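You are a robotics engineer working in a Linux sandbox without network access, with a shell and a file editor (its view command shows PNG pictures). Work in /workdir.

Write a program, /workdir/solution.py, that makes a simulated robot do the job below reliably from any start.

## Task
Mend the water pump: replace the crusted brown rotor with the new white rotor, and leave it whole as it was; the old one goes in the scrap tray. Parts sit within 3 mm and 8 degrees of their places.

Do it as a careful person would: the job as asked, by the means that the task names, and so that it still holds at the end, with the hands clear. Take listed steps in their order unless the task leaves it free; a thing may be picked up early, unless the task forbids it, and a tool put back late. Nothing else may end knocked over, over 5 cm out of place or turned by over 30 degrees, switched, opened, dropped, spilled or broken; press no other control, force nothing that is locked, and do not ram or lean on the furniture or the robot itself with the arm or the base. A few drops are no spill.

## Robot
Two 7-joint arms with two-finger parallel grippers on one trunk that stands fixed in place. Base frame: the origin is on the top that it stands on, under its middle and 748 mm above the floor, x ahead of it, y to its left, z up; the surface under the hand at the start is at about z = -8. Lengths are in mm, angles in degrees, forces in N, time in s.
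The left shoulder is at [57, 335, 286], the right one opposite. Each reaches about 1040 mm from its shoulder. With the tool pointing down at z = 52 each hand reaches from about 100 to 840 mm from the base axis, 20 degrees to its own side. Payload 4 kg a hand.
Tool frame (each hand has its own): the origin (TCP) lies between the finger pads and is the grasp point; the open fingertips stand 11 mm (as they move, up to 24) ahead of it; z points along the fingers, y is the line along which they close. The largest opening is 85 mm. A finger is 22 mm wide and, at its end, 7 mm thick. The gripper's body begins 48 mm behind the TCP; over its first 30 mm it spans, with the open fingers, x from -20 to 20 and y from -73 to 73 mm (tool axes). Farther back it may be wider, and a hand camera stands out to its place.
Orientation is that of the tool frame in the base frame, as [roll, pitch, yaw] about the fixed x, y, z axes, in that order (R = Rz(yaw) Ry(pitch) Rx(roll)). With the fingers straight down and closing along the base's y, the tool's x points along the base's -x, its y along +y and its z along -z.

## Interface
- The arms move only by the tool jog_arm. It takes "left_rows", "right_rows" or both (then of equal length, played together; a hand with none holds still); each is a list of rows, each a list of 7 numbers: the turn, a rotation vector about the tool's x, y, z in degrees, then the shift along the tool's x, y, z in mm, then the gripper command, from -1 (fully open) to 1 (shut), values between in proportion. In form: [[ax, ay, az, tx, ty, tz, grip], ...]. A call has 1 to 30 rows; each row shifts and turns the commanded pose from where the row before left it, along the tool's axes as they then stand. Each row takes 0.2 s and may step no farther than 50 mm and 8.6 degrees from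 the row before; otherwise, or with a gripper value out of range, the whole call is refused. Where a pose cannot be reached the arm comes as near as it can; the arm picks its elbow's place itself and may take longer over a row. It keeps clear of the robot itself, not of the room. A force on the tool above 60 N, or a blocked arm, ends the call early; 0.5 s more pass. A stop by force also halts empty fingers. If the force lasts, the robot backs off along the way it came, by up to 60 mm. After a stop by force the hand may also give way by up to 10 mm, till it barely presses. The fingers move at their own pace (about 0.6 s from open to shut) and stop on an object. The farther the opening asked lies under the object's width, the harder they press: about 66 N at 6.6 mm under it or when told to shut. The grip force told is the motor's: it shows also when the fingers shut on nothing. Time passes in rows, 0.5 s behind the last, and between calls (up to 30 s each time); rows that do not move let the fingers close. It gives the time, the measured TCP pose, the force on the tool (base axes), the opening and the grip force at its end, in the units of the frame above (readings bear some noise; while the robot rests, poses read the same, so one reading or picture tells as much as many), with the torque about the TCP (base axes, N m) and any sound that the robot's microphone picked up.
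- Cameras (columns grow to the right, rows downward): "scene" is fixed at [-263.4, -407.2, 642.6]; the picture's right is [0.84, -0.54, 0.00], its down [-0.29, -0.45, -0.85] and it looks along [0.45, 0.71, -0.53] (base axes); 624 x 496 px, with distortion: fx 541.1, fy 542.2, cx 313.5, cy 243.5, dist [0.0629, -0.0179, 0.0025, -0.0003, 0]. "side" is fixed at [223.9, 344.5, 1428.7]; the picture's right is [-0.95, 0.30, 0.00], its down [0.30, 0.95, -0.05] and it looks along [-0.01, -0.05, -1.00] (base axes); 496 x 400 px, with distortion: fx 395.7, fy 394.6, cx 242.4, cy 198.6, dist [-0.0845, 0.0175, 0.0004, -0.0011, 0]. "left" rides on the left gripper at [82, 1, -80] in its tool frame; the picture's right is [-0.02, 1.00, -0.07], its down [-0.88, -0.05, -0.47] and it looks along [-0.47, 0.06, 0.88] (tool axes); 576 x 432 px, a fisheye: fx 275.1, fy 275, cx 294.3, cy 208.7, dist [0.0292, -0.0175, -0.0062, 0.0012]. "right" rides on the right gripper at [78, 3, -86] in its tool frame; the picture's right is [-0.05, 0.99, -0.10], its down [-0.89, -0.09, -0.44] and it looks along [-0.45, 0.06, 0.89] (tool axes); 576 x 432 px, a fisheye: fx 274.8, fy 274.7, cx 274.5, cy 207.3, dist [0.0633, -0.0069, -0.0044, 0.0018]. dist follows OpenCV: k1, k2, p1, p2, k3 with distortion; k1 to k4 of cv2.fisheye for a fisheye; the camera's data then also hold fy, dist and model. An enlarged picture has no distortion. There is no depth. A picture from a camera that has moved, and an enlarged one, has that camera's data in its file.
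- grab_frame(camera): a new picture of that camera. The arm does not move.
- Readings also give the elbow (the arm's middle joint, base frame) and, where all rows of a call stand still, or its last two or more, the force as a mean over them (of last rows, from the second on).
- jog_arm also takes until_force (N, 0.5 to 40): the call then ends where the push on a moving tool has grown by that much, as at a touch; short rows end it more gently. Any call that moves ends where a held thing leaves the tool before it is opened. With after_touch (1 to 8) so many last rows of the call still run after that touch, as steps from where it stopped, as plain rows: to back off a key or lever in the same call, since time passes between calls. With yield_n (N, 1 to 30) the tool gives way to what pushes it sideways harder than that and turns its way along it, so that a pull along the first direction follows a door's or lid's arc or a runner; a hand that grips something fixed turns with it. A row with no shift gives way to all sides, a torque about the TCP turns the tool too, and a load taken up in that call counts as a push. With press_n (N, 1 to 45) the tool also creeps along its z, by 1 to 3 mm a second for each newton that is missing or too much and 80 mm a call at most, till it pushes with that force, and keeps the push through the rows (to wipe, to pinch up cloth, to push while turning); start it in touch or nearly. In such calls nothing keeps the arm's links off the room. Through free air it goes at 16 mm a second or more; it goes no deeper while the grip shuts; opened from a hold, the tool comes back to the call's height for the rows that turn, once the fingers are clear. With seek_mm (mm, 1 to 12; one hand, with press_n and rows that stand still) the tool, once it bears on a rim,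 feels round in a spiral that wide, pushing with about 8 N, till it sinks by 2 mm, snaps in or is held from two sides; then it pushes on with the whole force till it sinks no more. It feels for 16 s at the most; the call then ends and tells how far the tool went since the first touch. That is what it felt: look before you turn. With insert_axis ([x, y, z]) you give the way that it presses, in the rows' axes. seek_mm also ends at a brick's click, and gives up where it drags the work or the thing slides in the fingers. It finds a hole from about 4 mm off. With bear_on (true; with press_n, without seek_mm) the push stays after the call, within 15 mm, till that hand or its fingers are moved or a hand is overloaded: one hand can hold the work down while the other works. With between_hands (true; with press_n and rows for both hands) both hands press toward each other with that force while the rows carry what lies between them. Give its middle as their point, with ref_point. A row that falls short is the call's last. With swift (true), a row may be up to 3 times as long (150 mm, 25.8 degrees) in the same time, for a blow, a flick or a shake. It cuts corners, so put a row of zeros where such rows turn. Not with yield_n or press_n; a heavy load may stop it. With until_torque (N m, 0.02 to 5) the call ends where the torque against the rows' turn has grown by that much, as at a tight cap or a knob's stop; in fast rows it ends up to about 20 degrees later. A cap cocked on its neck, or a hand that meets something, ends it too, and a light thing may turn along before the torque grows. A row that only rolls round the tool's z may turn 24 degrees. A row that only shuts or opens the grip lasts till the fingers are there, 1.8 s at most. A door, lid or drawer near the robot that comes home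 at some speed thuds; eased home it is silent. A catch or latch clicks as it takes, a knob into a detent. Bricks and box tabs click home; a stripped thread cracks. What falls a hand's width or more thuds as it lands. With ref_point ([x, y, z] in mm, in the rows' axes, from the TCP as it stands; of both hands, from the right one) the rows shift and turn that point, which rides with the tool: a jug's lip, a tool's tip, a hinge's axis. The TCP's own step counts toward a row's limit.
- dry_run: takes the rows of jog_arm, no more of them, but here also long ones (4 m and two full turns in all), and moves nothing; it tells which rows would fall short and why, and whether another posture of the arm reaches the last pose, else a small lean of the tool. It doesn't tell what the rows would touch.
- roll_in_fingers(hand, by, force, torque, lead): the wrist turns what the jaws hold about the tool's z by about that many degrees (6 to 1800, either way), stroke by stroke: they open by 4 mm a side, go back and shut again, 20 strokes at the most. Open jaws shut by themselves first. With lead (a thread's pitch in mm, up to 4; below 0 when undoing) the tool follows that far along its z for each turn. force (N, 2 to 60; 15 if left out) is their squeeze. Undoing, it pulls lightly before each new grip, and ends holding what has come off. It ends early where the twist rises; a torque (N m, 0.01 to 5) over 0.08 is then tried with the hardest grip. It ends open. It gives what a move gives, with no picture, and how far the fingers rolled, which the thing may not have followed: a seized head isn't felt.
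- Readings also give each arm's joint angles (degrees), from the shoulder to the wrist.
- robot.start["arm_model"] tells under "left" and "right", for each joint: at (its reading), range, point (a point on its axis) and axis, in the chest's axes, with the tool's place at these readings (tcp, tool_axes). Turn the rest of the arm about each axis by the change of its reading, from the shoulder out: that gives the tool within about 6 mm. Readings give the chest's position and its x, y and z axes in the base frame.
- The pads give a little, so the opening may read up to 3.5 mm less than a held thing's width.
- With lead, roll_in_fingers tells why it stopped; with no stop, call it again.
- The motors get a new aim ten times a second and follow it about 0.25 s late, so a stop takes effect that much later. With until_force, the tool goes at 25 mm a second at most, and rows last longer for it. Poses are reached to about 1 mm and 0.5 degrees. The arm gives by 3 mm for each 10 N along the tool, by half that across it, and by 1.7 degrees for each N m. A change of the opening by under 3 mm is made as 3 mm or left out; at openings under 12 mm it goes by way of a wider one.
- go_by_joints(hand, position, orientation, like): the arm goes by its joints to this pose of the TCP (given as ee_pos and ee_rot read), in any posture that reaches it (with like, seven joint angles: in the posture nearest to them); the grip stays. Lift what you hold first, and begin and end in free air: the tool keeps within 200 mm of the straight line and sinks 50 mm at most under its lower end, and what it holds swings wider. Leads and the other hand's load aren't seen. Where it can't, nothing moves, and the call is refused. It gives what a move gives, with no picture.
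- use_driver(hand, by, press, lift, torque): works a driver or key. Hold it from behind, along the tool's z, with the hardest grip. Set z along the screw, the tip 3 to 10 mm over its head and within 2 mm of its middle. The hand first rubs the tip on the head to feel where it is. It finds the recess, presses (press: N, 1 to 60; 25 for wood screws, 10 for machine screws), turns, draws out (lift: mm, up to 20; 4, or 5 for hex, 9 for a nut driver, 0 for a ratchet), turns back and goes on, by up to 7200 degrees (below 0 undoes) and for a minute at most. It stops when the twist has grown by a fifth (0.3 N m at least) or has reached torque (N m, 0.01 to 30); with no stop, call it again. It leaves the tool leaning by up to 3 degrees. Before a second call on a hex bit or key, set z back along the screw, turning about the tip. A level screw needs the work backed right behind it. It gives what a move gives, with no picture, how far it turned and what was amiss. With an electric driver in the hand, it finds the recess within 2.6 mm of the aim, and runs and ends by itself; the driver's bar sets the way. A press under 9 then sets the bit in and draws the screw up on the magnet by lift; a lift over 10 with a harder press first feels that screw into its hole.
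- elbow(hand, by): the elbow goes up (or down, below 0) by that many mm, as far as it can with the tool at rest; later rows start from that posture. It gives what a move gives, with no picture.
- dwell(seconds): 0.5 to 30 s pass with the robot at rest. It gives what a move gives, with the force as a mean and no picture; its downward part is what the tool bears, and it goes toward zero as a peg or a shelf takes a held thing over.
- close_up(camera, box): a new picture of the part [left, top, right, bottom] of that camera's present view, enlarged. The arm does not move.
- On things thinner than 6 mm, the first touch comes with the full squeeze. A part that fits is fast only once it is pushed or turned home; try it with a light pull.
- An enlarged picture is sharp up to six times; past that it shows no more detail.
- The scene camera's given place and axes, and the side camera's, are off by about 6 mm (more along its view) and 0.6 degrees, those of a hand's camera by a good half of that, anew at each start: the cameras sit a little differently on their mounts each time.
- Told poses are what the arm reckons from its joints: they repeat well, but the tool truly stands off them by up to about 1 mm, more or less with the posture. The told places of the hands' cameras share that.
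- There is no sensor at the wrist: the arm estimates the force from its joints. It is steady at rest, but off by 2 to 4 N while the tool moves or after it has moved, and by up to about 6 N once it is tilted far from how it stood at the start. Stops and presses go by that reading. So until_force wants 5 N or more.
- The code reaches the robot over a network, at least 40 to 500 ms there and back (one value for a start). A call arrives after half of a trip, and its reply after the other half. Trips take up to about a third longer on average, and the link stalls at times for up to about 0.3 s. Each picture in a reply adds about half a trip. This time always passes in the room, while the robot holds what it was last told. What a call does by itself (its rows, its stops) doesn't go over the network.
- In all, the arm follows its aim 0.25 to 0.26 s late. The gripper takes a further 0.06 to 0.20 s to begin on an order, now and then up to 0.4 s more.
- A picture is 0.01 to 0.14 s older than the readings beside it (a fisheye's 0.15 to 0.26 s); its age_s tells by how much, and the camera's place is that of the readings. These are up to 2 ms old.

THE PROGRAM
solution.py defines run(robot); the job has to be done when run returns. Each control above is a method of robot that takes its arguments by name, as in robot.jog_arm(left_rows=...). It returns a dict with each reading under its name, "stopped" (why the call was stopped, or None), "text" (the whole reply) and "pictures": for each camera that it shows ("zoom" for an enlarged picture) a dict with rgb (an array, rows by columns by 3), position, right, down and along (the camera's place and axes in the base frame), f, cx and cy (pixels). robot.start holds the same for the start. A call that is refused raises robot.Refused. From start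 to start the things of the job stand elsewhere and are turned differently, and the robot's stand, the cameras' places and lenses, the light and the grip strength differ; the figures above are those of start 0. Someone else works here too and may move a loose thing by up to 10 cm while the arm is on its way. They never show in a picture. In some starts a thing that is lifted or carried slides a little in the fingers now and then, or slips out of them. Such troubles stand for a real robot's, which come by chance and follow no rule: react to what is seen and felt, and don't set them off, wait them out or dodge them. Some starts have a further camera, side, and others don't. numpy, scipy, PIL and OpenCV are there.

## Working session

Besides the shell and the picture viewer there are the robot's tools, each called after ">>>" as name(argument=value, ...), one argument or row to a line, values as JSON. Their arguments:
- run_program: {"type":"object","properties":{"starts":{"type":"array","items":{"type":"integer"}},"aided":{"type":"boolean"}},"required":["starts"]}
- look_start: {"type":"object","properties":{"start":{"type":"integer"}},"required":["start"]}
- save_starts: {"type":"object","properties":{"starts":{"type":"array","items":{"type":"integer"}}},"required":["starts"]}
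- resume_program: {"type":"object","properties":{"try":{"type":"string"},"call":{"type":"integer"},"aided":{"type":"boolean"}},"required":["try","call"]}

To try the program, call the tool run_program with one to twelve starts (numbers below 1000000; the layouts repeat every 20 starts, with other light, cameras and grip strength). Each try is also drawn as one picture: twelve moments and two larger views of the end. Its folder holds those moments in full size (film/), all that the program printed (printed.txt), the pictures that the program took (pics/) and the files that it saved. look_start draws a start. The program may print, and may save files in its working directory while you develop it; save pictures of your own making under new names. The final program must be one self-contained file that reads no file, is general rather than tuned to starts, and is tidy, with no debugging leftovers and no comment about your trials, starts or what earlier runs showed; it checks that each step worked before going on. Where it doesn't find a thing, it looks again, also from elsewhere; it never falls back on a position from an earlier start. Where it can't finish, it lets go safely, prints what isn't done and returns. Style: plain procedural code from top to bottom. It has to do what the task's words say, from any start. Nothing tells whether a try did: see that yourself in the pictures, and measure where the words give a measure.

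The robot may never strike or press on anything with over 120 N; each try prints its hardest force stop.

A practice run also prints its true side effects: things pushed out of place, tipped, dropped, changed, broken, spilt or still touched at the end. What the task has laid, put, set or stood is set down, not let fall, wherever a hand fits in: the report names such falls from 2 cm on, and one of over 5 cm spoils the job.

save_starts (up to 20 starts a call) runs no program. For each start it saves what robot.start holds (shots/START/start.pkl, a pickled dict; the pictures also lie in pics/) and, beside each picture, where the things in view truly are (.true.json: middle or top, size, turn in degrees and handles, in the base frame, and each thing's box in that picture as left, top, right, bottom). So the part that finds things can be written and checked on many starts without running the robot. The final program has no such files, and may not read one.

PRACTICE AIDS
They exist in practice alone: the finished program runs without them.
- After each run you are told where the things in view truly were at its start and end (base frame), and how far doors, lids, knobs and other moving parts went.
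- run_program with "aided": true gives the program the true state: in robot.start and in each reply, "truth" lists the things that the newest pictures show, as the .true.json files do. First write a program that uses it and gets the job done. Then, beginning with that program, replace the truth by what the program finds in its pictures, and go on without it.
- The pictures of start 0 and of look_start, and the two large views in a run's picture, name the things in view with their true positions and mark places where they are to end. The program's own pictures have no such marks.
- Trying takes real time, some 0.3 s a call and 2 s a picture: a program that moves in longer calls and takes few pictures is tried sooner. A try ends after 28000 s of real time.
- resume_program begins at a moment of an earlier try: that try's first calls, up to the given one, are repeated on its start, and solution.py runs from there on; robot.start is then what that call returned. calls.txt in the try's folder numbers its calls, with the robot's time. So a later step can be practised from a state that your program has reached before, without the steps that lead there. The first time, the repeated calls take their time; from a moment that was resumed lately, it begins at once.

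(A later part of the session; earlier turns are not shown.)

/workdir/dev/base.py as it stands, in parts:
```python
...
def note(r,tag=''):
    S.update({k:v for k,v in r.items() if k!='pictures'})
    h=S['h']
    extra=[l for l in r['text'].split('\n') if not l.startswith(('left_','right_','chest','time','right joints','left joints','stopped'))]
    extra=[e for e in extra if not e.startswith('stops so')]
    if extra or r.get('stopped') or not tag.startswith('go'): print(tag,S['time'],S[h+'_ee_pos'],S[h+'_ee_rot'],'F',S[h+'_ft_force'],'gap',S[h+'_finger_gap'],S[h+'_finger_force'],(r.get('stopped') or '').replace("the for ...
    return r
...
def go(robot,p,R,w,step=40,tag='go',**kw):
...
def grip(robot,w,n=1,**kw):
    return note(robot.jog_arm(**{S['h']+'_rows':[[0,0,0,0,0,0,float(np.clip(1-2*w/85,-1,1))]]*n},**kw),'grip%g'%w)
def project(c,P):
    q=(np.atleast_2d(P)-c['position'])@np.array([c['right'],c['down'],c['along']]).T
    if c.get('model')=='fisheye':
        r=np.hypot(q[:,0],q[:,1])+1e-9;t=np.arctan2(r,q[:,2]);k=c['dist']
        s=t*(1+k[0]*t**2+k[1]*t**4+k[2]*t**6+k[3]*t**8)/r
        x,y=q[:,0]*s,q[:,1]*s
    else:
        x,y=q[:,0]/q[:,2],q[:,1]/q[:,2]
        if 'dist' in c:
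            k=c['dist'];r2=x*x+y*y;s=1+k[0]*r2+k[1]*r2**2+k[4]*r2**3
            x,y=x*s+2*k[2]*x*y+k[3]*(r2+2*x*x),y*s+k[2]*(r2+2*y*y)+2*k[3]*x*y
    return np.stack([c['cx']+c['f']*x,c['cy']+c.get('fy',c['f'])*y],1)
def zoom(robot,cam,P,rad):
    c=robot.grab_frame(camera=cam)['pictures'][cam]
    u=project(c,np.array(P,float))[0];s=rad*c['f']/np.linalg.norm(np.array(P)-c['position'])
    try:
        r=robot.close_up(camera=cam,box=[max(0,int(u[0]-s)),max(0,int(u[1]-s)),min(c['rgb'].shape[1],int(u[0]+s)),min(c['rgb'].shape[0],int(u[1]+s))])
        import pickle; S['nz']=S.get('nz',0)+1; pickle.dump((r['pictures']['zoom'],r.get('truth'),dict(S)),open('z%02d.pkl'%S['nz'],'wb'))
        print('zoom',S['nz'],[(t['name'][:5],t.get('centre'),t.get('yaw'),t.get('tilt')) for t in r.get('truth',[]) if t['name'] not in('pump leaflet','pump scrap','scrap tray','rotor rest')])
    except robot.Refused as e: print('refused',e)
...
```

View /workdir/pics/m.png

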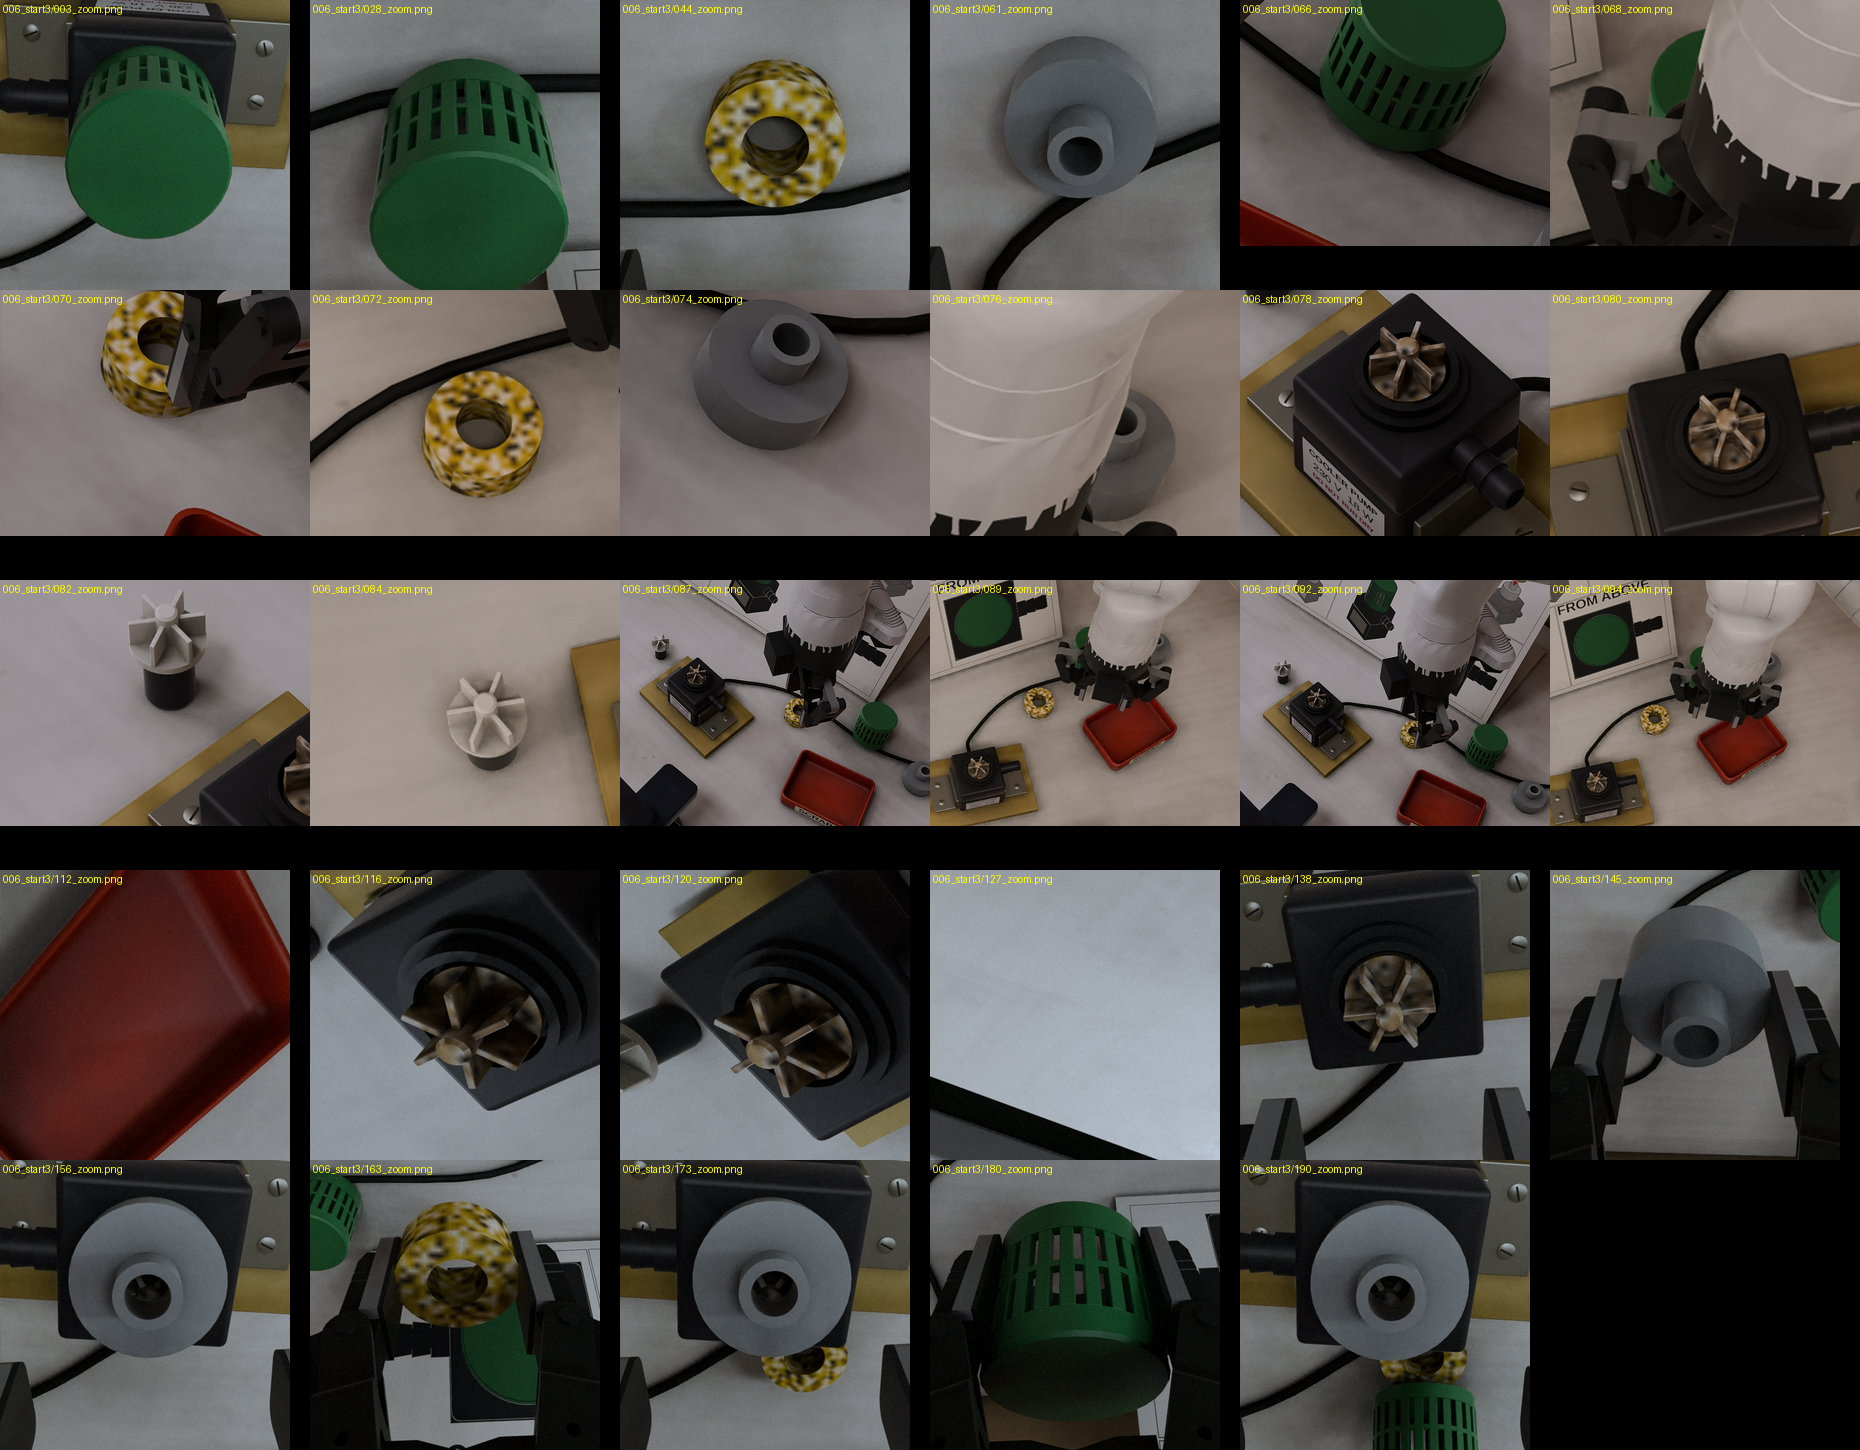

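```bash
mkdir -p /workdir/src && cd /workdir && cat > src/a_head.py <<'EOF'
"""Mend the water pump: swap its crusted rotor for the new one and close it again.

Lengths are in mm and angles in degrees. A pose is a 4 x 4 matrix in the base frame;
a part's own frame has its origin in the middle of its foot and z along its axis.
"""
import itertools

import cv2
import numpy as np
from scipy import ndimage
from scipy.spatial.transform import Rotation

EOF
cat > src/b_parts.py <<'EOF'
# Shapes: tubes are (inner radius, outer radius, bottom, top), rims are the (radius, height) of sharp edges.
ROTOR = dict(tubes=[(0, 9, 0, 29), (0, 14, 29, 31), (0, 4, 31, 47)], rims=[(9, 0), (14, 31), (14, 29), (3, 48)],
             vanes=(14, 1, 31, 44), height=48, radius=14)
PARTS = {
    "strainer": dict(tubes=[(23, 26, 0, 46), (0, 26, 46, 47)], rims=[(26, 0), (23, 0), (26, 47), (25, 48)], height=48, radius=26),
    "filter ring": dict(tubes=[(10, 21, 0, 18)], rims=[(21, 0), (21, 18), (10, 0), (10, 18)], height=18, radius=21),
    "chamber cover": dict(tubes=[(19.5, 22, 0, 19), (6, 22, 19, 21), (6, 9, 21, 36)],
                          rims=[(22, 0), (19.5, 0), (22, 21), (9, 21), (9, 36), (6, 36)], height=36, radius=22),
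    "old rotor": ROTOR,
    "new rotor": ROTOR,
}


EOF
cat > src/c_geom.py <<'EOF'
# ---------------------------------------------------------------- geometry

def make_pose(place, turn=np.eye(3)):
    pose = np.eye(4)
    pose[:3, :3], pose[:3, 3] = turn, place
    return pose


def turned(x=0.0, y=0.0, z=0.0):
    return Rotation.from_rotvec([x, y, z], degrees=True).as_matrix()


def shifted(pose, x=0.0, y=0.0, z=0.0):
    return make_pose(pose[:3, 3] + [x, y, z], pose[:3, :3])


def apply(pose, points):
    return np.asarray(points, float) @ pose[:3, :3].T + pose[:3, 3]


def wrap(angle):
    return (angle + 180) % 360 - 180


def bearing(vector):
    return np.degrees(np.arctan2(vector[1], vector[0]))


def tilt_of(pose):
    return np.degrees(np.arccos(np.clip(pose[2, 2], -1, 1)))


def apart(a, b):
    """Distance and angle between two poses."""
    return (np.linalg.norm(a[:3, 3] - b[:3, 3]),
            np.degrees(Rotation.from_matrix(a[:3, :3].T @ b[:3, :3]).magnitude()))


def camera_axes(picture):
    return np.array([picture["right"], picture["down"], picture["along"]], float).T


def project(picture, points):
    """Pixels of points in the base frame; what the lens can't see lands far outside."""
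    q = (np.asarray(points, float) - picture["position"]) @ camera_axes(picture)
    off = np.hypot(q[..., 0], q[..., 1]) + 1e-9
    angle = np.arctan2(off, q[..., 2])
    k = picture.get("dist")
    if picture.get("model") == "fisheye":
        a2 = angle ** 2
        scale = angle * (1 + a2 * (k[0] + a2 * (k[1] + a2 * (k[2] + a2 * k[3])))) / off
        x, y, seen = q[..., 0] * scale, q[..., 1] * scale, angle < 1.0
    else:
        depth = np.maximum(q[..., 2], 1e-3)
        x, y, seen = q[..., 0] / depth, q[..., 1] / depth, angle < 1.4
        if k is not None:
            r2 = np.minimum(x * x + y * y, 4)
            scale = 1 + r2 * (k[0] + r2 * (k[1] + r2 * k[4]))
            x, y = (x * scale + 2 * k[2] * x * y + k[3] * (r2 + 2 * x * x),
                    y * scale + 2 * k[3] * x * y + k[2] * (r2 + 2 * y * y))
            seen = angle < 0.9
    pixels = np.stack([picture["cx"] + picture["f"] * x, picture["cy"] + picture.get("fy", picture["f"]) * y], -1)
    return np.where(seen[..., None], pixels, -1e4)


def in_frame(picture, pixels, margin=0):
    rows, columns = picture["rgb"].shape[:2]
    return np.all((pixels >= margin) & (pixels <= np.array([columns, rows]) - 1 - margin), axis=-1)


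def sample(image, pixels):
    """Values of an image at a two-dimensional array of pixels."""
    return cv2.remap(image, pixels.astype(np.float32), None, cv2.INTER_LINEAR, borderMode=cv2.BORDER_REPLICATE)


def fingertip(opening):
    """How far the fingertips stand ahead of the TCP."""
    return np.sqrt(57.15 ** 2 - (opening / 2 - 5.2) ** 2) - 32.6


EOF
cat > src/d_fit.py <<'EOF'
# ---------------------------------------------------------------- fitting a part's outline to pictures

def with_edges(picture):
    """Add the picture's colour gradient, in units of its own grain."""
    smooth = cv2.GaussianBlur(np.sqrt(picture["rgb"].astype(np.float32) + 10), (0, 0), 1.2)
    slope = np.dstack([cv2.Sobel(smooth, -1, 1, 0), cv2.Sobel(smooth, -1, 0, 1)])
    grain = np.percentile(np.linalg.norm(slope[::3, ::3], axis=2), 35)
    return dict(picture, slope=slope / max(grain, 0.12))


def edge_strength(picture, pixels, normals):
    """Gradient across an expected edge, less the gradient along it."""
    slope = sample(picture["slope"], pixels)
    nx, ny = normals[..., :1], normals[..., 1:]
    across = np.linalg.norm(slope[..., :3] * nx + slope[..., 3:] * ny, axis=-1)
    along = np.linalg.norm(slope[..., 3:] * nx - slope[..., :3] * ny, axis=-1)
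    return np.maximum(across - 1.5 * along, 0)


def inside_part(part, points):
    r, z = np.hypot(points[..., 0], points[..., 1]), points[..., 2]
    solid = np.zeros(r.shape, bool)
    for inner, outer, low, high in part["tubes"]:
        solid |= (r >= inner * 1.01) & (r < outer - 0.1) & (z > low + 0.05) & (z < high - 0.05)
    if "vanes" in part:
        length, half, low, high = part["vanes"]
        side = r * np.sin((np.arctan2(points[..., 1], points[..., 0]) + np.pi / 6) % (np.pi / 3) - np.pi / 6)
        solid |= (r < length - 0.1) & (np.abs(side) < half - 0.1) & (z > low) & (z < high - 0.1)
    return solid


def inside_fingers(opening, points):
    x, y, back = np.abs(points[..., 0]), np.abs(points[..., 1]) - opening / 2, fingertip(opening) - points[..., 2]
    return (((x < 12) & (y > -1) & (y < 16) & (back > -1))
            | ((x < 20) & (y > -1) & (y < 34) & (back > 36)) | ((x < 30) & (y < 34) & (points[..., 2] < -47)))


def outline(part, pose, picture, spacing=1.2):
    """Points on the part's edges that the picture should show (part frame), and their normals in it."""
    eye = apply(np.linalg.inv(pose), picture["position"])
    points, tangents, lines = [], [], []
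    for radius, z in part["rims"]:
        a = np.linspace(0, 2 * np.pi, int(2 * np.pi * radius / spacing), endpoint=False)
        points.append(np.c_[radius * np.cos(a), radius * np.sin(a), np.full(len(a), z)])
        tangents.append(np.c_[-np.sin(a), np.cos(a), np.zeros(len(a))])
    for _, radius, low, high in part["tubes"]:
        if np.hypot(*eye[:2]) > radius and high - low > 4:
            for side in (-1, 1):
                a = np.arctan2(eye[1], eye[0]) + side * np.arccos(radius / np.hypot(*eye[:2]))
                lines.append([[radius * np.cos(a), radius * np.sin(a), z] for z in (low, high)])
    if "vanes" in part:
        length, half, low, high = part["vanes"]
        vane = [[[length, -half, high], [length, half, high]]]
        for y in (-half, half):
            vane += [[[4.5, y, high], [length, y, high]], [[length, y, low], [length, y, high]]]
        for angle in range(0, 360, 60):
            lines += list(np.array(vane) @ turned(z=angle).T)
    for start, end in np.array(lines, float).reshape(-1, 2, 3):
        length = np.linalg.norm(end - start)
        count = max(2, int(length / spacing))
        points.append(start + (np.arange(count)[:, None] + 0.5) / count * (end - start))
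        tangents.append(np.tile((end - start) / length, (count, 1)))
    points, tangents = np.vstack(points), np.vstack(tangents)
    sight = (eye - points) / np.linalg.norm(eye - points, axis=1, keepdims=True)
    rays = points[:, None] + sight[:, None] * np.r_[0.4, 0.8, 1.3, 2:60:1.0][:, None]
    hidden = inside_part(part, rays)
    if "tool" in picture:
        hidden |= inside_fingers(picture["opening"], apply(np.linalg.inv(picture["tool"]) @ pose, rays))
    pixels = project(picture, apply(pose, points))
    run = project(picture, apply(pose, points + 0.1 * tangents)) - pixels
    keep = ~hidden.any(1) & in_frame(picture, pixels, 4) & (np.abs((sight * tangents).sum(1)) < 0.95)
    normals = np.c_[-run[:, 1], run[:, 0]] / (np.linalg.norm(run, axis=1, keepdims=True) + 1e-9)
    return points[keep], normals[keep]


def pixels_per_mm(picture, place):
    return picture["f"] / max((place - picture["position"]) @ picture["along"], 1)


def nearest_edges(part, pose, picture, reach):
    """The outline's points, their normals, the best edge pixel within reach of each and how clear it is."""
    points, normals = outline(part, pose, picture)
    if len(points) == 0:
        return points, normals, normals, np.zeros(0)
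    pixels = project(picture, apply(pose, points))
    span = max(2.0, reach * pixels_per_mm(picture, apply(pose, [0, 0, part["height"] / 2])))
    steps = np.linspace(-span, span, 2 * int(2.5 * span) + 1)
    strength = edge_strength(picture, pixels[:, None] + steps[:, None] * normals[:, None], normals[:, None])
    peak = np.zeros(strength.shape, bool)
    peak[:, 1:-1] = (strength[:, 1:-1] > strength[:, :-2]) & (strength[:, 1:-1] >= strength[:, 2:])
    best = np.argmax(peak * np.sqrt(strength) * np.exp(-(steps / span) ** 2), axis=1)
    found = (peak * strength)[np.arange(len(best)), best]
    return points, normals, pixels + steps[best, None] * normals, np.clip((found - 0.7) / 2, 0, 1)


def match(part, pose, picture):
    """Share of the part's outline that lies on edges of the picture."""
    clear = nearest_edges(part, pose, picture, 0.4)[3]
    return clear.sum() / max(len(clear), 80)


def nudged(part, pose, change):
    """The pose after a shift and a turn (base axes) about the part's middle."""
    middle = apply(pose, [0, 0, part["height"] / 2])
    turn = turned(*change[3:])
    return make_pose(middle + change[:3] + turn @ (pose[:3, 3] - middle), turn @ pose[:3, :3])


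def remounted(picture, change):
    """The picture with its camera shifted and turned along the camera's own axes."""
    axes = camera_axes(picture)
    right, down, along = (axes @ turned(*change[3:])).T
    return dict(picture, position=picture["position"] + axes @ change[:3], right=right, down=down, along=along)


def rough_fit(part, poses, picture, span, axes=np.eye(3)[:2]):
    """Slide each pose over a grid along two axes; gives (score, pose) for each, the best first."""
    line = np.arange(-span, span + 0.1, 0.7)
    shifts = np.array(list(itertools.product(line, line))) @ axes
    scale = pixels_per_mm(picture, poses[0][:3, 3])
    if "spread" not in picture:
        rows, columns = picture["rgb"].shape[:2]
        grid = np.dstack(np.meshgrid(np.arange(columns), np.arange(rows)))
        picture["spread"] = []
        for a in np.arange(12) * np.pi / 12:
            strength = edge_strength(picture, grid, np.array([np.cos(a), np.sin(a)], np.float32))
            strength = cv2.GaussianBlur(strength, (0, 0), max(1.0, 0.3 * scale))
            picture["spread"].append(strength / (strength + 2))
        picture["spread"] = np.dstack(picture["spread"])
    results = []
    for pose in poses:
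        points, normals = outline(part, pose, picture, 2.0)
        pixels = project(picture, apply(pose, points)[None] + shifts[:, None])
        seen = in_frame(picture, pixels)
        at = np.rint(pixels * seen[..., None]).astype(int)
        way = np.rint(np.arctan2(normals[:, 1], normals[:, 0]) / np.pi * 12).astype(int) % 12
        score = (picture["spread"][at[..., 1], at[..., 0], way] * seen).sum(1) / max(len(points), 50)
        results.append((score.max(), shifted(pose, *shifts[np.argmax(score)])))
    return sorted(results, key=lambda result: -result[0])


def fine_fit(part, pose, pictures, freedom, mount_play=np.zeros(6)):
    """Least-squares fit of the outline. The rows of freedom are the likely changes of the pose;
    mount_play is that of the camera on its bracket. Gives the pose, its match and the camera's change."""
    count = len(freedom)

    def unpack(x):
        return nudged(part, pose, x[:count] @ freedom), [remounted(p, x[count:] * mount_play) for p in pictures]

    def misses(x, edges):
        now, views = unpack(x)
        return np.concatenate([((project(view, apply(now, points)) - found) * normals).sum(1)
                               / pixels_per_mm(picture, pose[:3, 3])
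                               for view, picture, (points, normals, found, _) in zip(views, pictures, edges)])

    x = np.zeros(count + 6)
    free = np.eye(count + 6)[:count + 6 * bool(mount_play.any())]
    for reach in (2.0, 1.5, 1.2, 0.9, 0.7, 0.5, 0.5):
        now, views = unpack(x)
        edges = [nearest_edges(part, now, view, reach) for view in views]
        clear = np.concatenate([edge[3] for edge in edges])
        miss = misses(x, edges)
        slopes = np.stack([(misses(x + 0.01 * step, edges) - miss) / 0.01 for step in free], 1)
        change = np.zeros(len(free))
        for _ in range(5):
            weight = clear / (1 + ((miss + slopes @ change) / (0.3 * reach)) ** 2) ** 2 / 0.3 ** 2
            change = -np.linalg.solve((slopes.T * weight) @ slopes + np.eye(len(free)),
                                      (slopes.T * weight) @ miss + free @ x)
        x = x + change @ free
    now, views = unpack(x)
    return now, np.mean([match(part, now, view) for view in views]), x[count:] * mount_play


EOF
cat > build.sh <<'EOF'
#!/bin/bash
cd /workdir; cat src/*.py > lib.py
EOF
chmod +x build.sh; ./build.sh
cat > dev/viz.py <<'EOF'
import sys,json,pickle,glob
sys.path.insert(0,'/workdir')
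from lib import *
import lib
from PIL import Image
np.set_printoptions(precision=2,suppress=True,linewidth=170)
def loadpic(f):
    p=json.load(open(f[:-4]+'.json'))
    p={k:(np.array(v) if isinstance(v,list) else v) for k,v in p.items()}
    p['rgb']=np.array(Image.open(f).convert('RGB')); return p
def draw(part,pose,pic,txt='',gain=1.0,up=1):
    im=np.clip(pic['rgb']*gain,0,255).astype(np.uint8)
    if up>1: im=cv2.resize(im,None,fx=up,fy=up,interpolation=cv2.INTER_CUBIC)
    if pose is not None:
        pts,n,f,cl=nearest_edges(part,pose,pic,0.4)
        for u,c in zip(project(pic,apply(pose,pts)),cl):
            cv2.circle(im,(int(round(((u[0]+.5)*up-.5)*16)),int(round(((u[1]+.5)*up-.5)*16))),20,(0,255,255) if c>0.4 else (255,0,0),-1,cv2.LINE_AA,4)
    cv2.putText(im,txt,(4,26),0,0.8,(255,255,0),2)
    return im
def sheet(ims,cols=3,size=576,out='/workdir/pics/m.png'):
    rows=(len(ims)+cols-1)//cols; sw,sh=(size,size) if np.isscalar(size) else size
    W=np.zeros((rows*sh,cols*sw,3),np.uint8)
    for j,im in enumerate(ims):
        s=min(sw/im.shape[1],sh/im.shape[0]); im=cv2.resize(im,(int(im.shape[1]*s),int(im.shape[0]*s)),interpolation=cv2.INTER_AREA if s<1 else cv2.INTER_LINEAR)
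        W[j//cols*sh:j//cols*sh+im.shape[0],j%cols*sw:j%cols*sw+im.shape[1]]=im
    Image.fromarray(W).save(out)
EOF
cat > dev/t1.py <<'EOF'
from viz import *
import time
d='/workdir/runs/006_start3/'
def Z(i): 
    p,t,S=pickle.load(open(d+'z%02d.pkl'%i,'rb')); return with_edges(p)
L=lambda f:with_edges(loadpic('/workdir/runs/'+f))
cases=[('strainer',Z(1),[211,98,67]),('filter ring',Z(3),[301,-29,-7]),('chamber cover',L('004_start3/pics/061_zoom.png'),[211,98,71]),
('new rotor',Z(13),[247,204,-7]),('new rotor',L('005_start3/pics/079_zoom.png'),[247,204,-7]),('old rotor',L('005_start3/pics/046_zoom.png'),[211,98,43])]
ims=[]
for n,p,c in cases:
    t=time.time();part=PARTS[n]
    poses=[make_pose(c,turned(z=a)) for a in (range(0,60,6) if 'vanes' in part else [0])]
    r=rough_fit(part,poses,p,20)
    t1=time.time()
    pose,m,_=fine_fit(part,r[0][1],[p],np.diag([3,3,3,0.01,0.01,5]))
    print(n,r[0][0],pose[:3,3],bearing(pose[:3,0]),m,t1-t,time.time()-t1)
    im=draw(part,pose,p,gain=1.4,up=3);u=project(p,apply(pose,[0,0,part['height']/2]))*3;s=int(3*pixels_per_mm(p,pose[:3,3])*(part['radius']*0.9+18))
    ims.append(im[max(0,int(u[1])-s):int(u[1])+s,max(0,int(u[0])-s):int(u[0])+s])
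sheet(ims,3,600)
EOF
cd dev && python3 t1.py
```

```text
strainer 0.52254623 [210.2   99.44  64.74] 0.008305469489017215 0.5394542049809499 0.38298535346984863 0.025240659713745117
filter ring 0.67505944 [302.32 -27.86 -11.68] 0.012044779326675411 0.9571657289699771 0.27469801902770996 0.01897716522216797
chamber cover 0.700077 [211.87  98.99  67.9 ] 0.004381810093116926 0.9088505740971784 0.30020999908447266 0.0233004093170166
new rotor 0.7651614 [266.83 218.17  -5.84] 20.418697119643188 0.756846845825059 0.838585376739502 0.0317692756652832
new rotor 0.5562987 [248.47 205.55 -10.95] 20.44175418002813 0.7978847903274564 0.7812633514404297 0.0318293571472168
old rotor 0.514666 [213.14  99.88  35.59] 23.249824003109275 0.7564403810594116 0.8256504535675049 0.034803152084350586
```

View /workdir/pics/m.png

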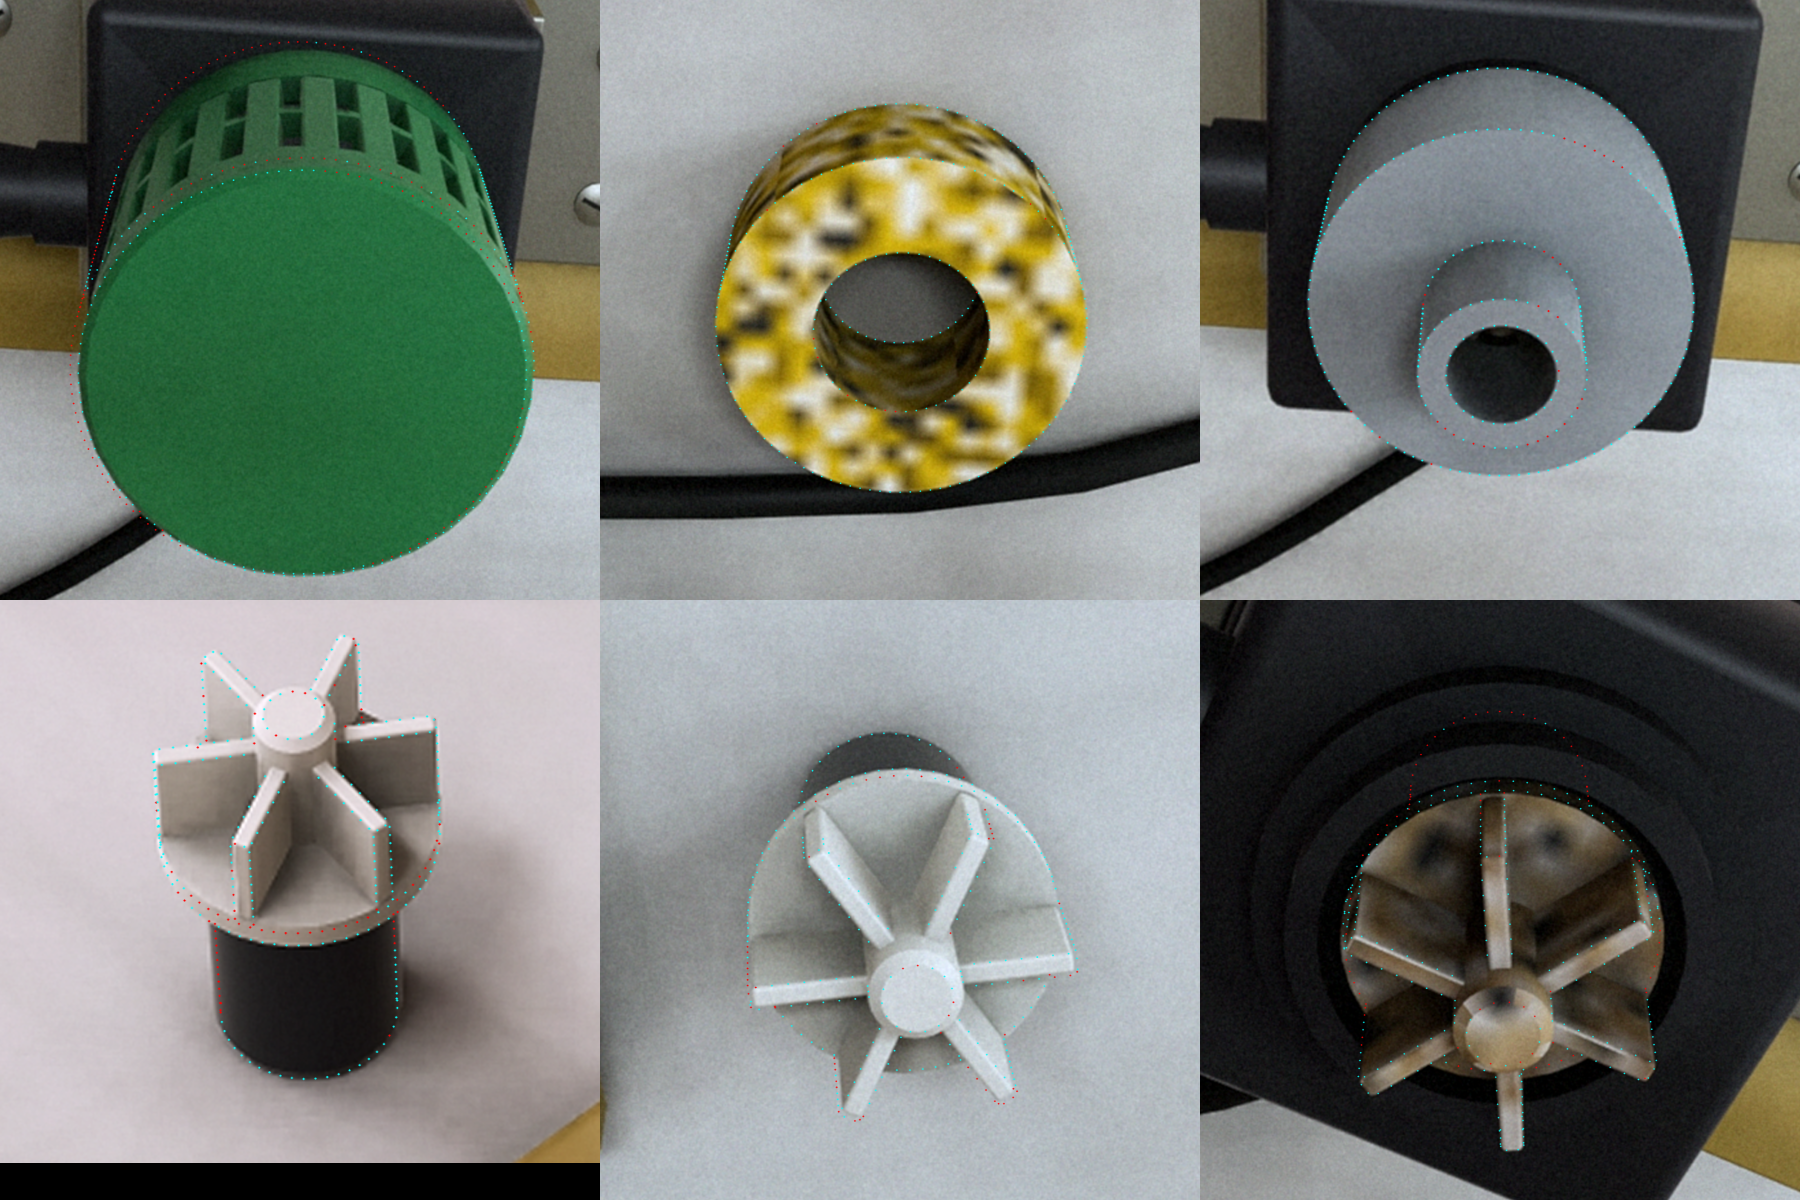

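```bash
cd /workdir/dev && cat > t2.py <<'EOF'
from viz import *
d='/workdir/runs/006_start3/'
def Z(i): 
    p,t,S=pickle.load(open(d+'z%02d.pkl'%i,'rb')); return with_edges(p)
L=lambda f:with_edges(loadpic('/workdir/runs/'+f))
def rotor(v):
    rm,zd0,zd1,rh,zh,rt,L_,half,zv,zc,rc=v
    return dict(tubes=[(0, rm, zc, zd0), (0, 14, zd0, zd1), (0, rh, zd1, zh)], rims=[(rm-rc, 0), (14, zd1), (14, zd0), (rt, 48),(rh,zh)],vanes=(L_, half, zd1, zv), height=48, radius=14)
def strainer(v):
    rt,zc,r,rb=v
    return dict(tubes=[(0, r, 0, zc),(0,rt,zc,48)], rims=[(rb, 0), (26, zc), (rt, 48)], height=48, radius=26)
def cover(v):
    zs,rn,ri=v
    return dict(tubes=[(ri, 22, 0, zs), (ri, rn, zs, 36)],rims=[(22, 0), (22, zs), (rn, zs), (rn, 36), (ri, 36)], height=36, radius=22)
def ring(v):
    ri,h=v
    return dict(tubes=[(ri, 21, 0, h)], rims=[(21, 0), (21, h), (ri, 0), (ri, h)], height=h, radius=21)
def sc(part,pose,p):
    pts,n=outline(part,pose,p,0.6); s=edge_strength(p,project(p,apply(pose,pts))[None],n[None])[0]; return np.log(1+s).mean()
def opt(mk,v,cases):
    v=np.array(v,float); part=mk(v); poses=[]
    for p,c in cases:
        r=rough_fit(part,[make_pose(np.array(c)+[0,0,dz],turned(z=a)) for dz in (-8,-6,-4,-2,0,2,4) for a in (range(14,30,3) if 'vanes' in part else [0])],p,22 if p['f']>2500 else 8)
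        poses.append(max([fine_fit(part,q[1],[p],np.diag([3,3,3,0.01,0.01,5])) for q in r[:4]],key=lambda f:f[1])[0])
    def ev(v,keep=False):
        part=mk(v); ps=[fine_fit(part,q,[p],np.diag([3,3,3,0.3,0.3,5]))[0] for q,(p,c) in zip(poses,cases)] if keep else poses
        if keep: poses[:]=ps
        return np.mean([sc(part,q,p) for q,(p,c) in zip(ps,cases)])
    for it in range(5):
        best=ev(v,True)
        for i in range(len(v)):
            c=[(ev(v+np.eye(len(v))[i]*s),s) for s in (-1,-.7,-.5,-.3,-.2,-.1,0,.1,.2,.3,.5,.7,1)]
            best,s=max(c); v[i]+=s
    print(mk.__name__,v,best,[ (q[:3,3]-c,round(match(mk(v),q,p),2)) for q,(p,c) in zip(poses,cases)])
opt(rotor,[9.3,29,31,4,47,3,13.5,0.8,44,0.3,0.2],[(Z(13),[247,204,-7]),(Z(14),[247,204,-7]),(L('005_start3/pics/079_zoom.png'),[247,204,-7]),(L('005_start3/pics/046_zoom.png'),[211,98,43]),(L('006_start3/pics/120_zoom.png'),[211,98,43])])
opt(strainer,[24.5,46.5,26,26],[(Z(1),[211,98,67]),(L('004_start3/pics/008_zoom.png'),[211,98,67]),(L('002_start0/pics/007_zoom.png'),[244,227,66]),(L('002_start0/pics/009_zoom.png'),[244,227,66])])
opt(cover,[21,9,6],[(L('004_start3/pics/061_zoom.png'),[211,98,71]),(L('004_start3/pics/050_zoom.png'),[211,98,71])])
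opt(ring,[10,18],[(Z(3),[301,-29,-7]),(Z(8),[301,-29,-7])])
EOF
python3 t2.py
```

```text
rotor [ 9.2 29.2 32.1  4.  46.9  3.  13.7  0.9 43.7  0.6  0.6] 2.495222635845547 [(array([13.74,  8.1 , 12.29]), np.float64(0.89)), (array([-9.82, -4.5 ,  2.8 ]), np.float64(0.88)), (array([ 1.65,  1.67, -4.85]), np.float64(0.89)), (array([ 0.85,  1.54, -4.83]), np.float64(0.87)), (array([-2.87,  0.02, -3.98]), np.float64(0.79))]
strainer [25.1 46.9 26.  25.5] 3.020748925804486 [(array([ 0.86,  2.04, -5.18]), np.float64(0.9)), (array([ 1.27,  1.17, -5.23]), np.float64(0.86)), (array([-11.51,  11.71,  -0.39]), np.float64(0.96)), (array([ 1.95,  0.55, -0.2 ]), np.float64(0.91))]
cover [21.   9.   5.8] 2.8366949649466986 [(array([ 0.84,  1.08, -3.07]), np.float64(0.91)), (array([11.41,  5.95, 15.32]), np.float64(0.91))]
ring [10. 18.] 3.141506274578524 [(array([ 1.39,  1.21, -4.75]), np.float64(0.96)), (array([-7.71, -4.04, -0.53]), np.float64(0.92))]
```

```bash
cd /workdir && cat dev/base.py > solution.py; cat >> solution.py <<'EOF'
def run(robot):
    S['h']='right'; note(robot.start)
    go(robot,[300,0,260],down(180),44)
    S['h']='left'
    R=down(90)@Rot.from_rotvec([0,-55,0],degrees=True).as_matrix()
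    go(robot,[330,340,250],R,85)
    zoom(robot,'left',[300,0,340],150)
    S['h']='right'; go(robot,[300,0,260],down(90),44); grip(robot,44,2)
    zoom(robot,'left',[300,0,340],150)
    grip(robot,70,2); zoom(robot,'left',[300,0,300],100)
    zoom(robot,'left',[0,0,90],130)
    zoom(robot,'left',[211,98,50],90)
    zoom(robot,'right',[0,0,90],130)
EOF
```

```text
(no output)
```

>>> run_program(
  starts=[3],
  aided=true,
)

```text
start 3: the program ran to its end; ended at 15 s after 17 calls; force stops 0; side effects: none; picture: runs/007_start3/film.png
truly, at the start (base frame, mm): new white rotor middle [247.0, 204.0, 17.0], turned 140.0 degrees; filter ring middle [211.0, 98.0, 101.0], turned -97.0 degrees; chamber cover middle [211.0, 98.0, 89.0], turned -97.0 degrees; strainer middle [211.0, 98.0, 91.0], turned -97.0 degrees; pump scrap top [220.0, -134.0, -3.0], turned -78.0 degrees; pump leaflet middle [494.0, 125.0, 137.0], turned -90.0 degrees; rotor rest middle [197.0, 427.0, 1.0], turned -126.0 degrees; scrap tray middle [220.0, -134.0, 6.0], turned -78.0 degrees
truly, at the end (base frame, mm): new white rotor middle [247.0, 204.0, 17.0], turned 140.0 degrees; strainer middle [211.0, 98.0, 91.0], turned -97.0 degrees; pump scrap top [220.0, -134.0, -3.0], turned -78.0 degrees; pump leaflet middle [494.0, 125.0, 137.0], turned -90.0 degrees; rotor rest middle [197.0, 427.0, 1.0], turned -126.0 degrees; scrap tray middle [220.0, -134.0, 6.0], turned -78.0 degrees
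 0.0 [376.0, 10.0, 377.2] [180.0, 0.0, 180.0] F [0.0, 0.0, 0.0] gap 85.2 0.0  []
zoom 1 [('new w', [247.0, 204.0, 17.0], 140.0, 0), ('strai', [211.0, 98.0, 91.0], -97.0, 0)]
grip44 10.1 [299.8, 0.0, 260.2] [180.0, -0.2, 89.9] F [1.5, -0.4, -1.5] gap 44.4 0.1  []
zoom 2 [('new w', [247.0, 204.0, 17.0], 140.0, 0), ('strai', [211.0, 98.0, 91.0], -97.0, 0)]
grip70 12.2 [299.8, 0.0, 260.1] [180.0, -0.2, 89.9] F [1.4, -0.5, -1.4] gap 70.4 0.0  []
zoom 3 [('new w', [247.0, 204.0, 17.0], 140.0, 0), ('strai', [211.0, 98.0, 91.0], -97.0, 0)]
zoom 4 [('new w', [247.0, 204.0, 17.0], 140.0, 0), ('strai', [211.0, 98.0, 91.0], -97.0, 0)]
zoom 5 [('new w', [247.0, 204.0, 17.0], 140.0, 0), ('filte', [211.0, 98.0, 101.0], -97.0, 0), ('chamb', [211.0, 98.0, 89.0], -97.0, 0), ('strai', [211.0, 98.0, 91.0], -97.0, 0)]
zoom 6 [('new w', [247.0, 204.0, 17.0], 140.0, 0), ('strai', [211.0, 98.0, 91.0], -97.0, 0)]
```

```bash
cd /workdir/dev && cat > t3.py <<'EOF'
from viz import *
d=sorted(glob.glob('/workdir/runs/*_start3'))[-1]+'/'
def balls(w):
    tip=fingertip(w);h=w/2
    f=[(6,h+4,tip-5,6),(4,h+7,tip-16,9),(4,h+9,tip-30,10),(4,h+17,tip-46,16),(4,(h+75)/2,-42,16),(4,57,-62,17),(0,25,-68,22)]
    B=[(x*a,y*b,z,r) for x,y,z,r in f for a in(-1,1) for b in(-1,1)]
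    return np.array(B+[(0,0,-105,42),(0,0,-150,46),(0,0,-200,46),(0,0,-255,50),(0,0,-310,60),(84,0,-92,26),(55,0,-110,20),(55,25,-165,28),(55,-25,-165,28),(-50,0,-115,30)])
ims=[]
def box(im,p,c,yaw,hx,hy,z0,z1,rad=0):
    a=np.linspace(0,2*np.pi,41)+.01
    o=np.c_[np.sign(np.cos(a))*hx+rad*np.cos(a),np.sign(np.sin(a))*hy+rad*np.sin(a),0*a]
    for z in (z0,z1): cv2.polylines(im,[project(p,apply(make_pose([*c,z],turned(z=yaw)),o)).astype(np.int32)],True,(0,255,255),1)
for i in range(1,7):
    p,t,S=pickle.load(open(d+'z%02d.pkl'%i,'rb'));im=np.clip(255*(p['rgb']/255.)**.6,0,255).astype(np.uint8)
    T=make_pose(S['right_ee_pos'],Rotation.from_euler('xyz',S['right_ee_rot'],degrees=True).as_matrix())
    if i<4:
      for b in balls(S['right_finger_gap']):
        P=apply(T,b[:3]);u=project(p,P);cv2.circle(im,tuple(u.astype(int)),int(b[3]*pixels_per_mm(p,P)),(0,255,255),1)
    else:
        box(im,p,(0,0),0,0,0,-7,70,55);box(im,p,(-15,0),0,90,30,105,125);box(im,p,(0,0),0,0,0,125,200,20)
        box(im,p,(211,98),-97,65,45,-7,3);box(im,p,(211,98),-97,31,31,3,65);box(im,p,apply(make_pose([211,98,0],turned(z=-97)),[46,0,0])[:2],-97,16,8,45,60)
    ims.append(im)
sheet(ims,3,560)
EOF
python3 t3.py
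```

```text
(no output)
```

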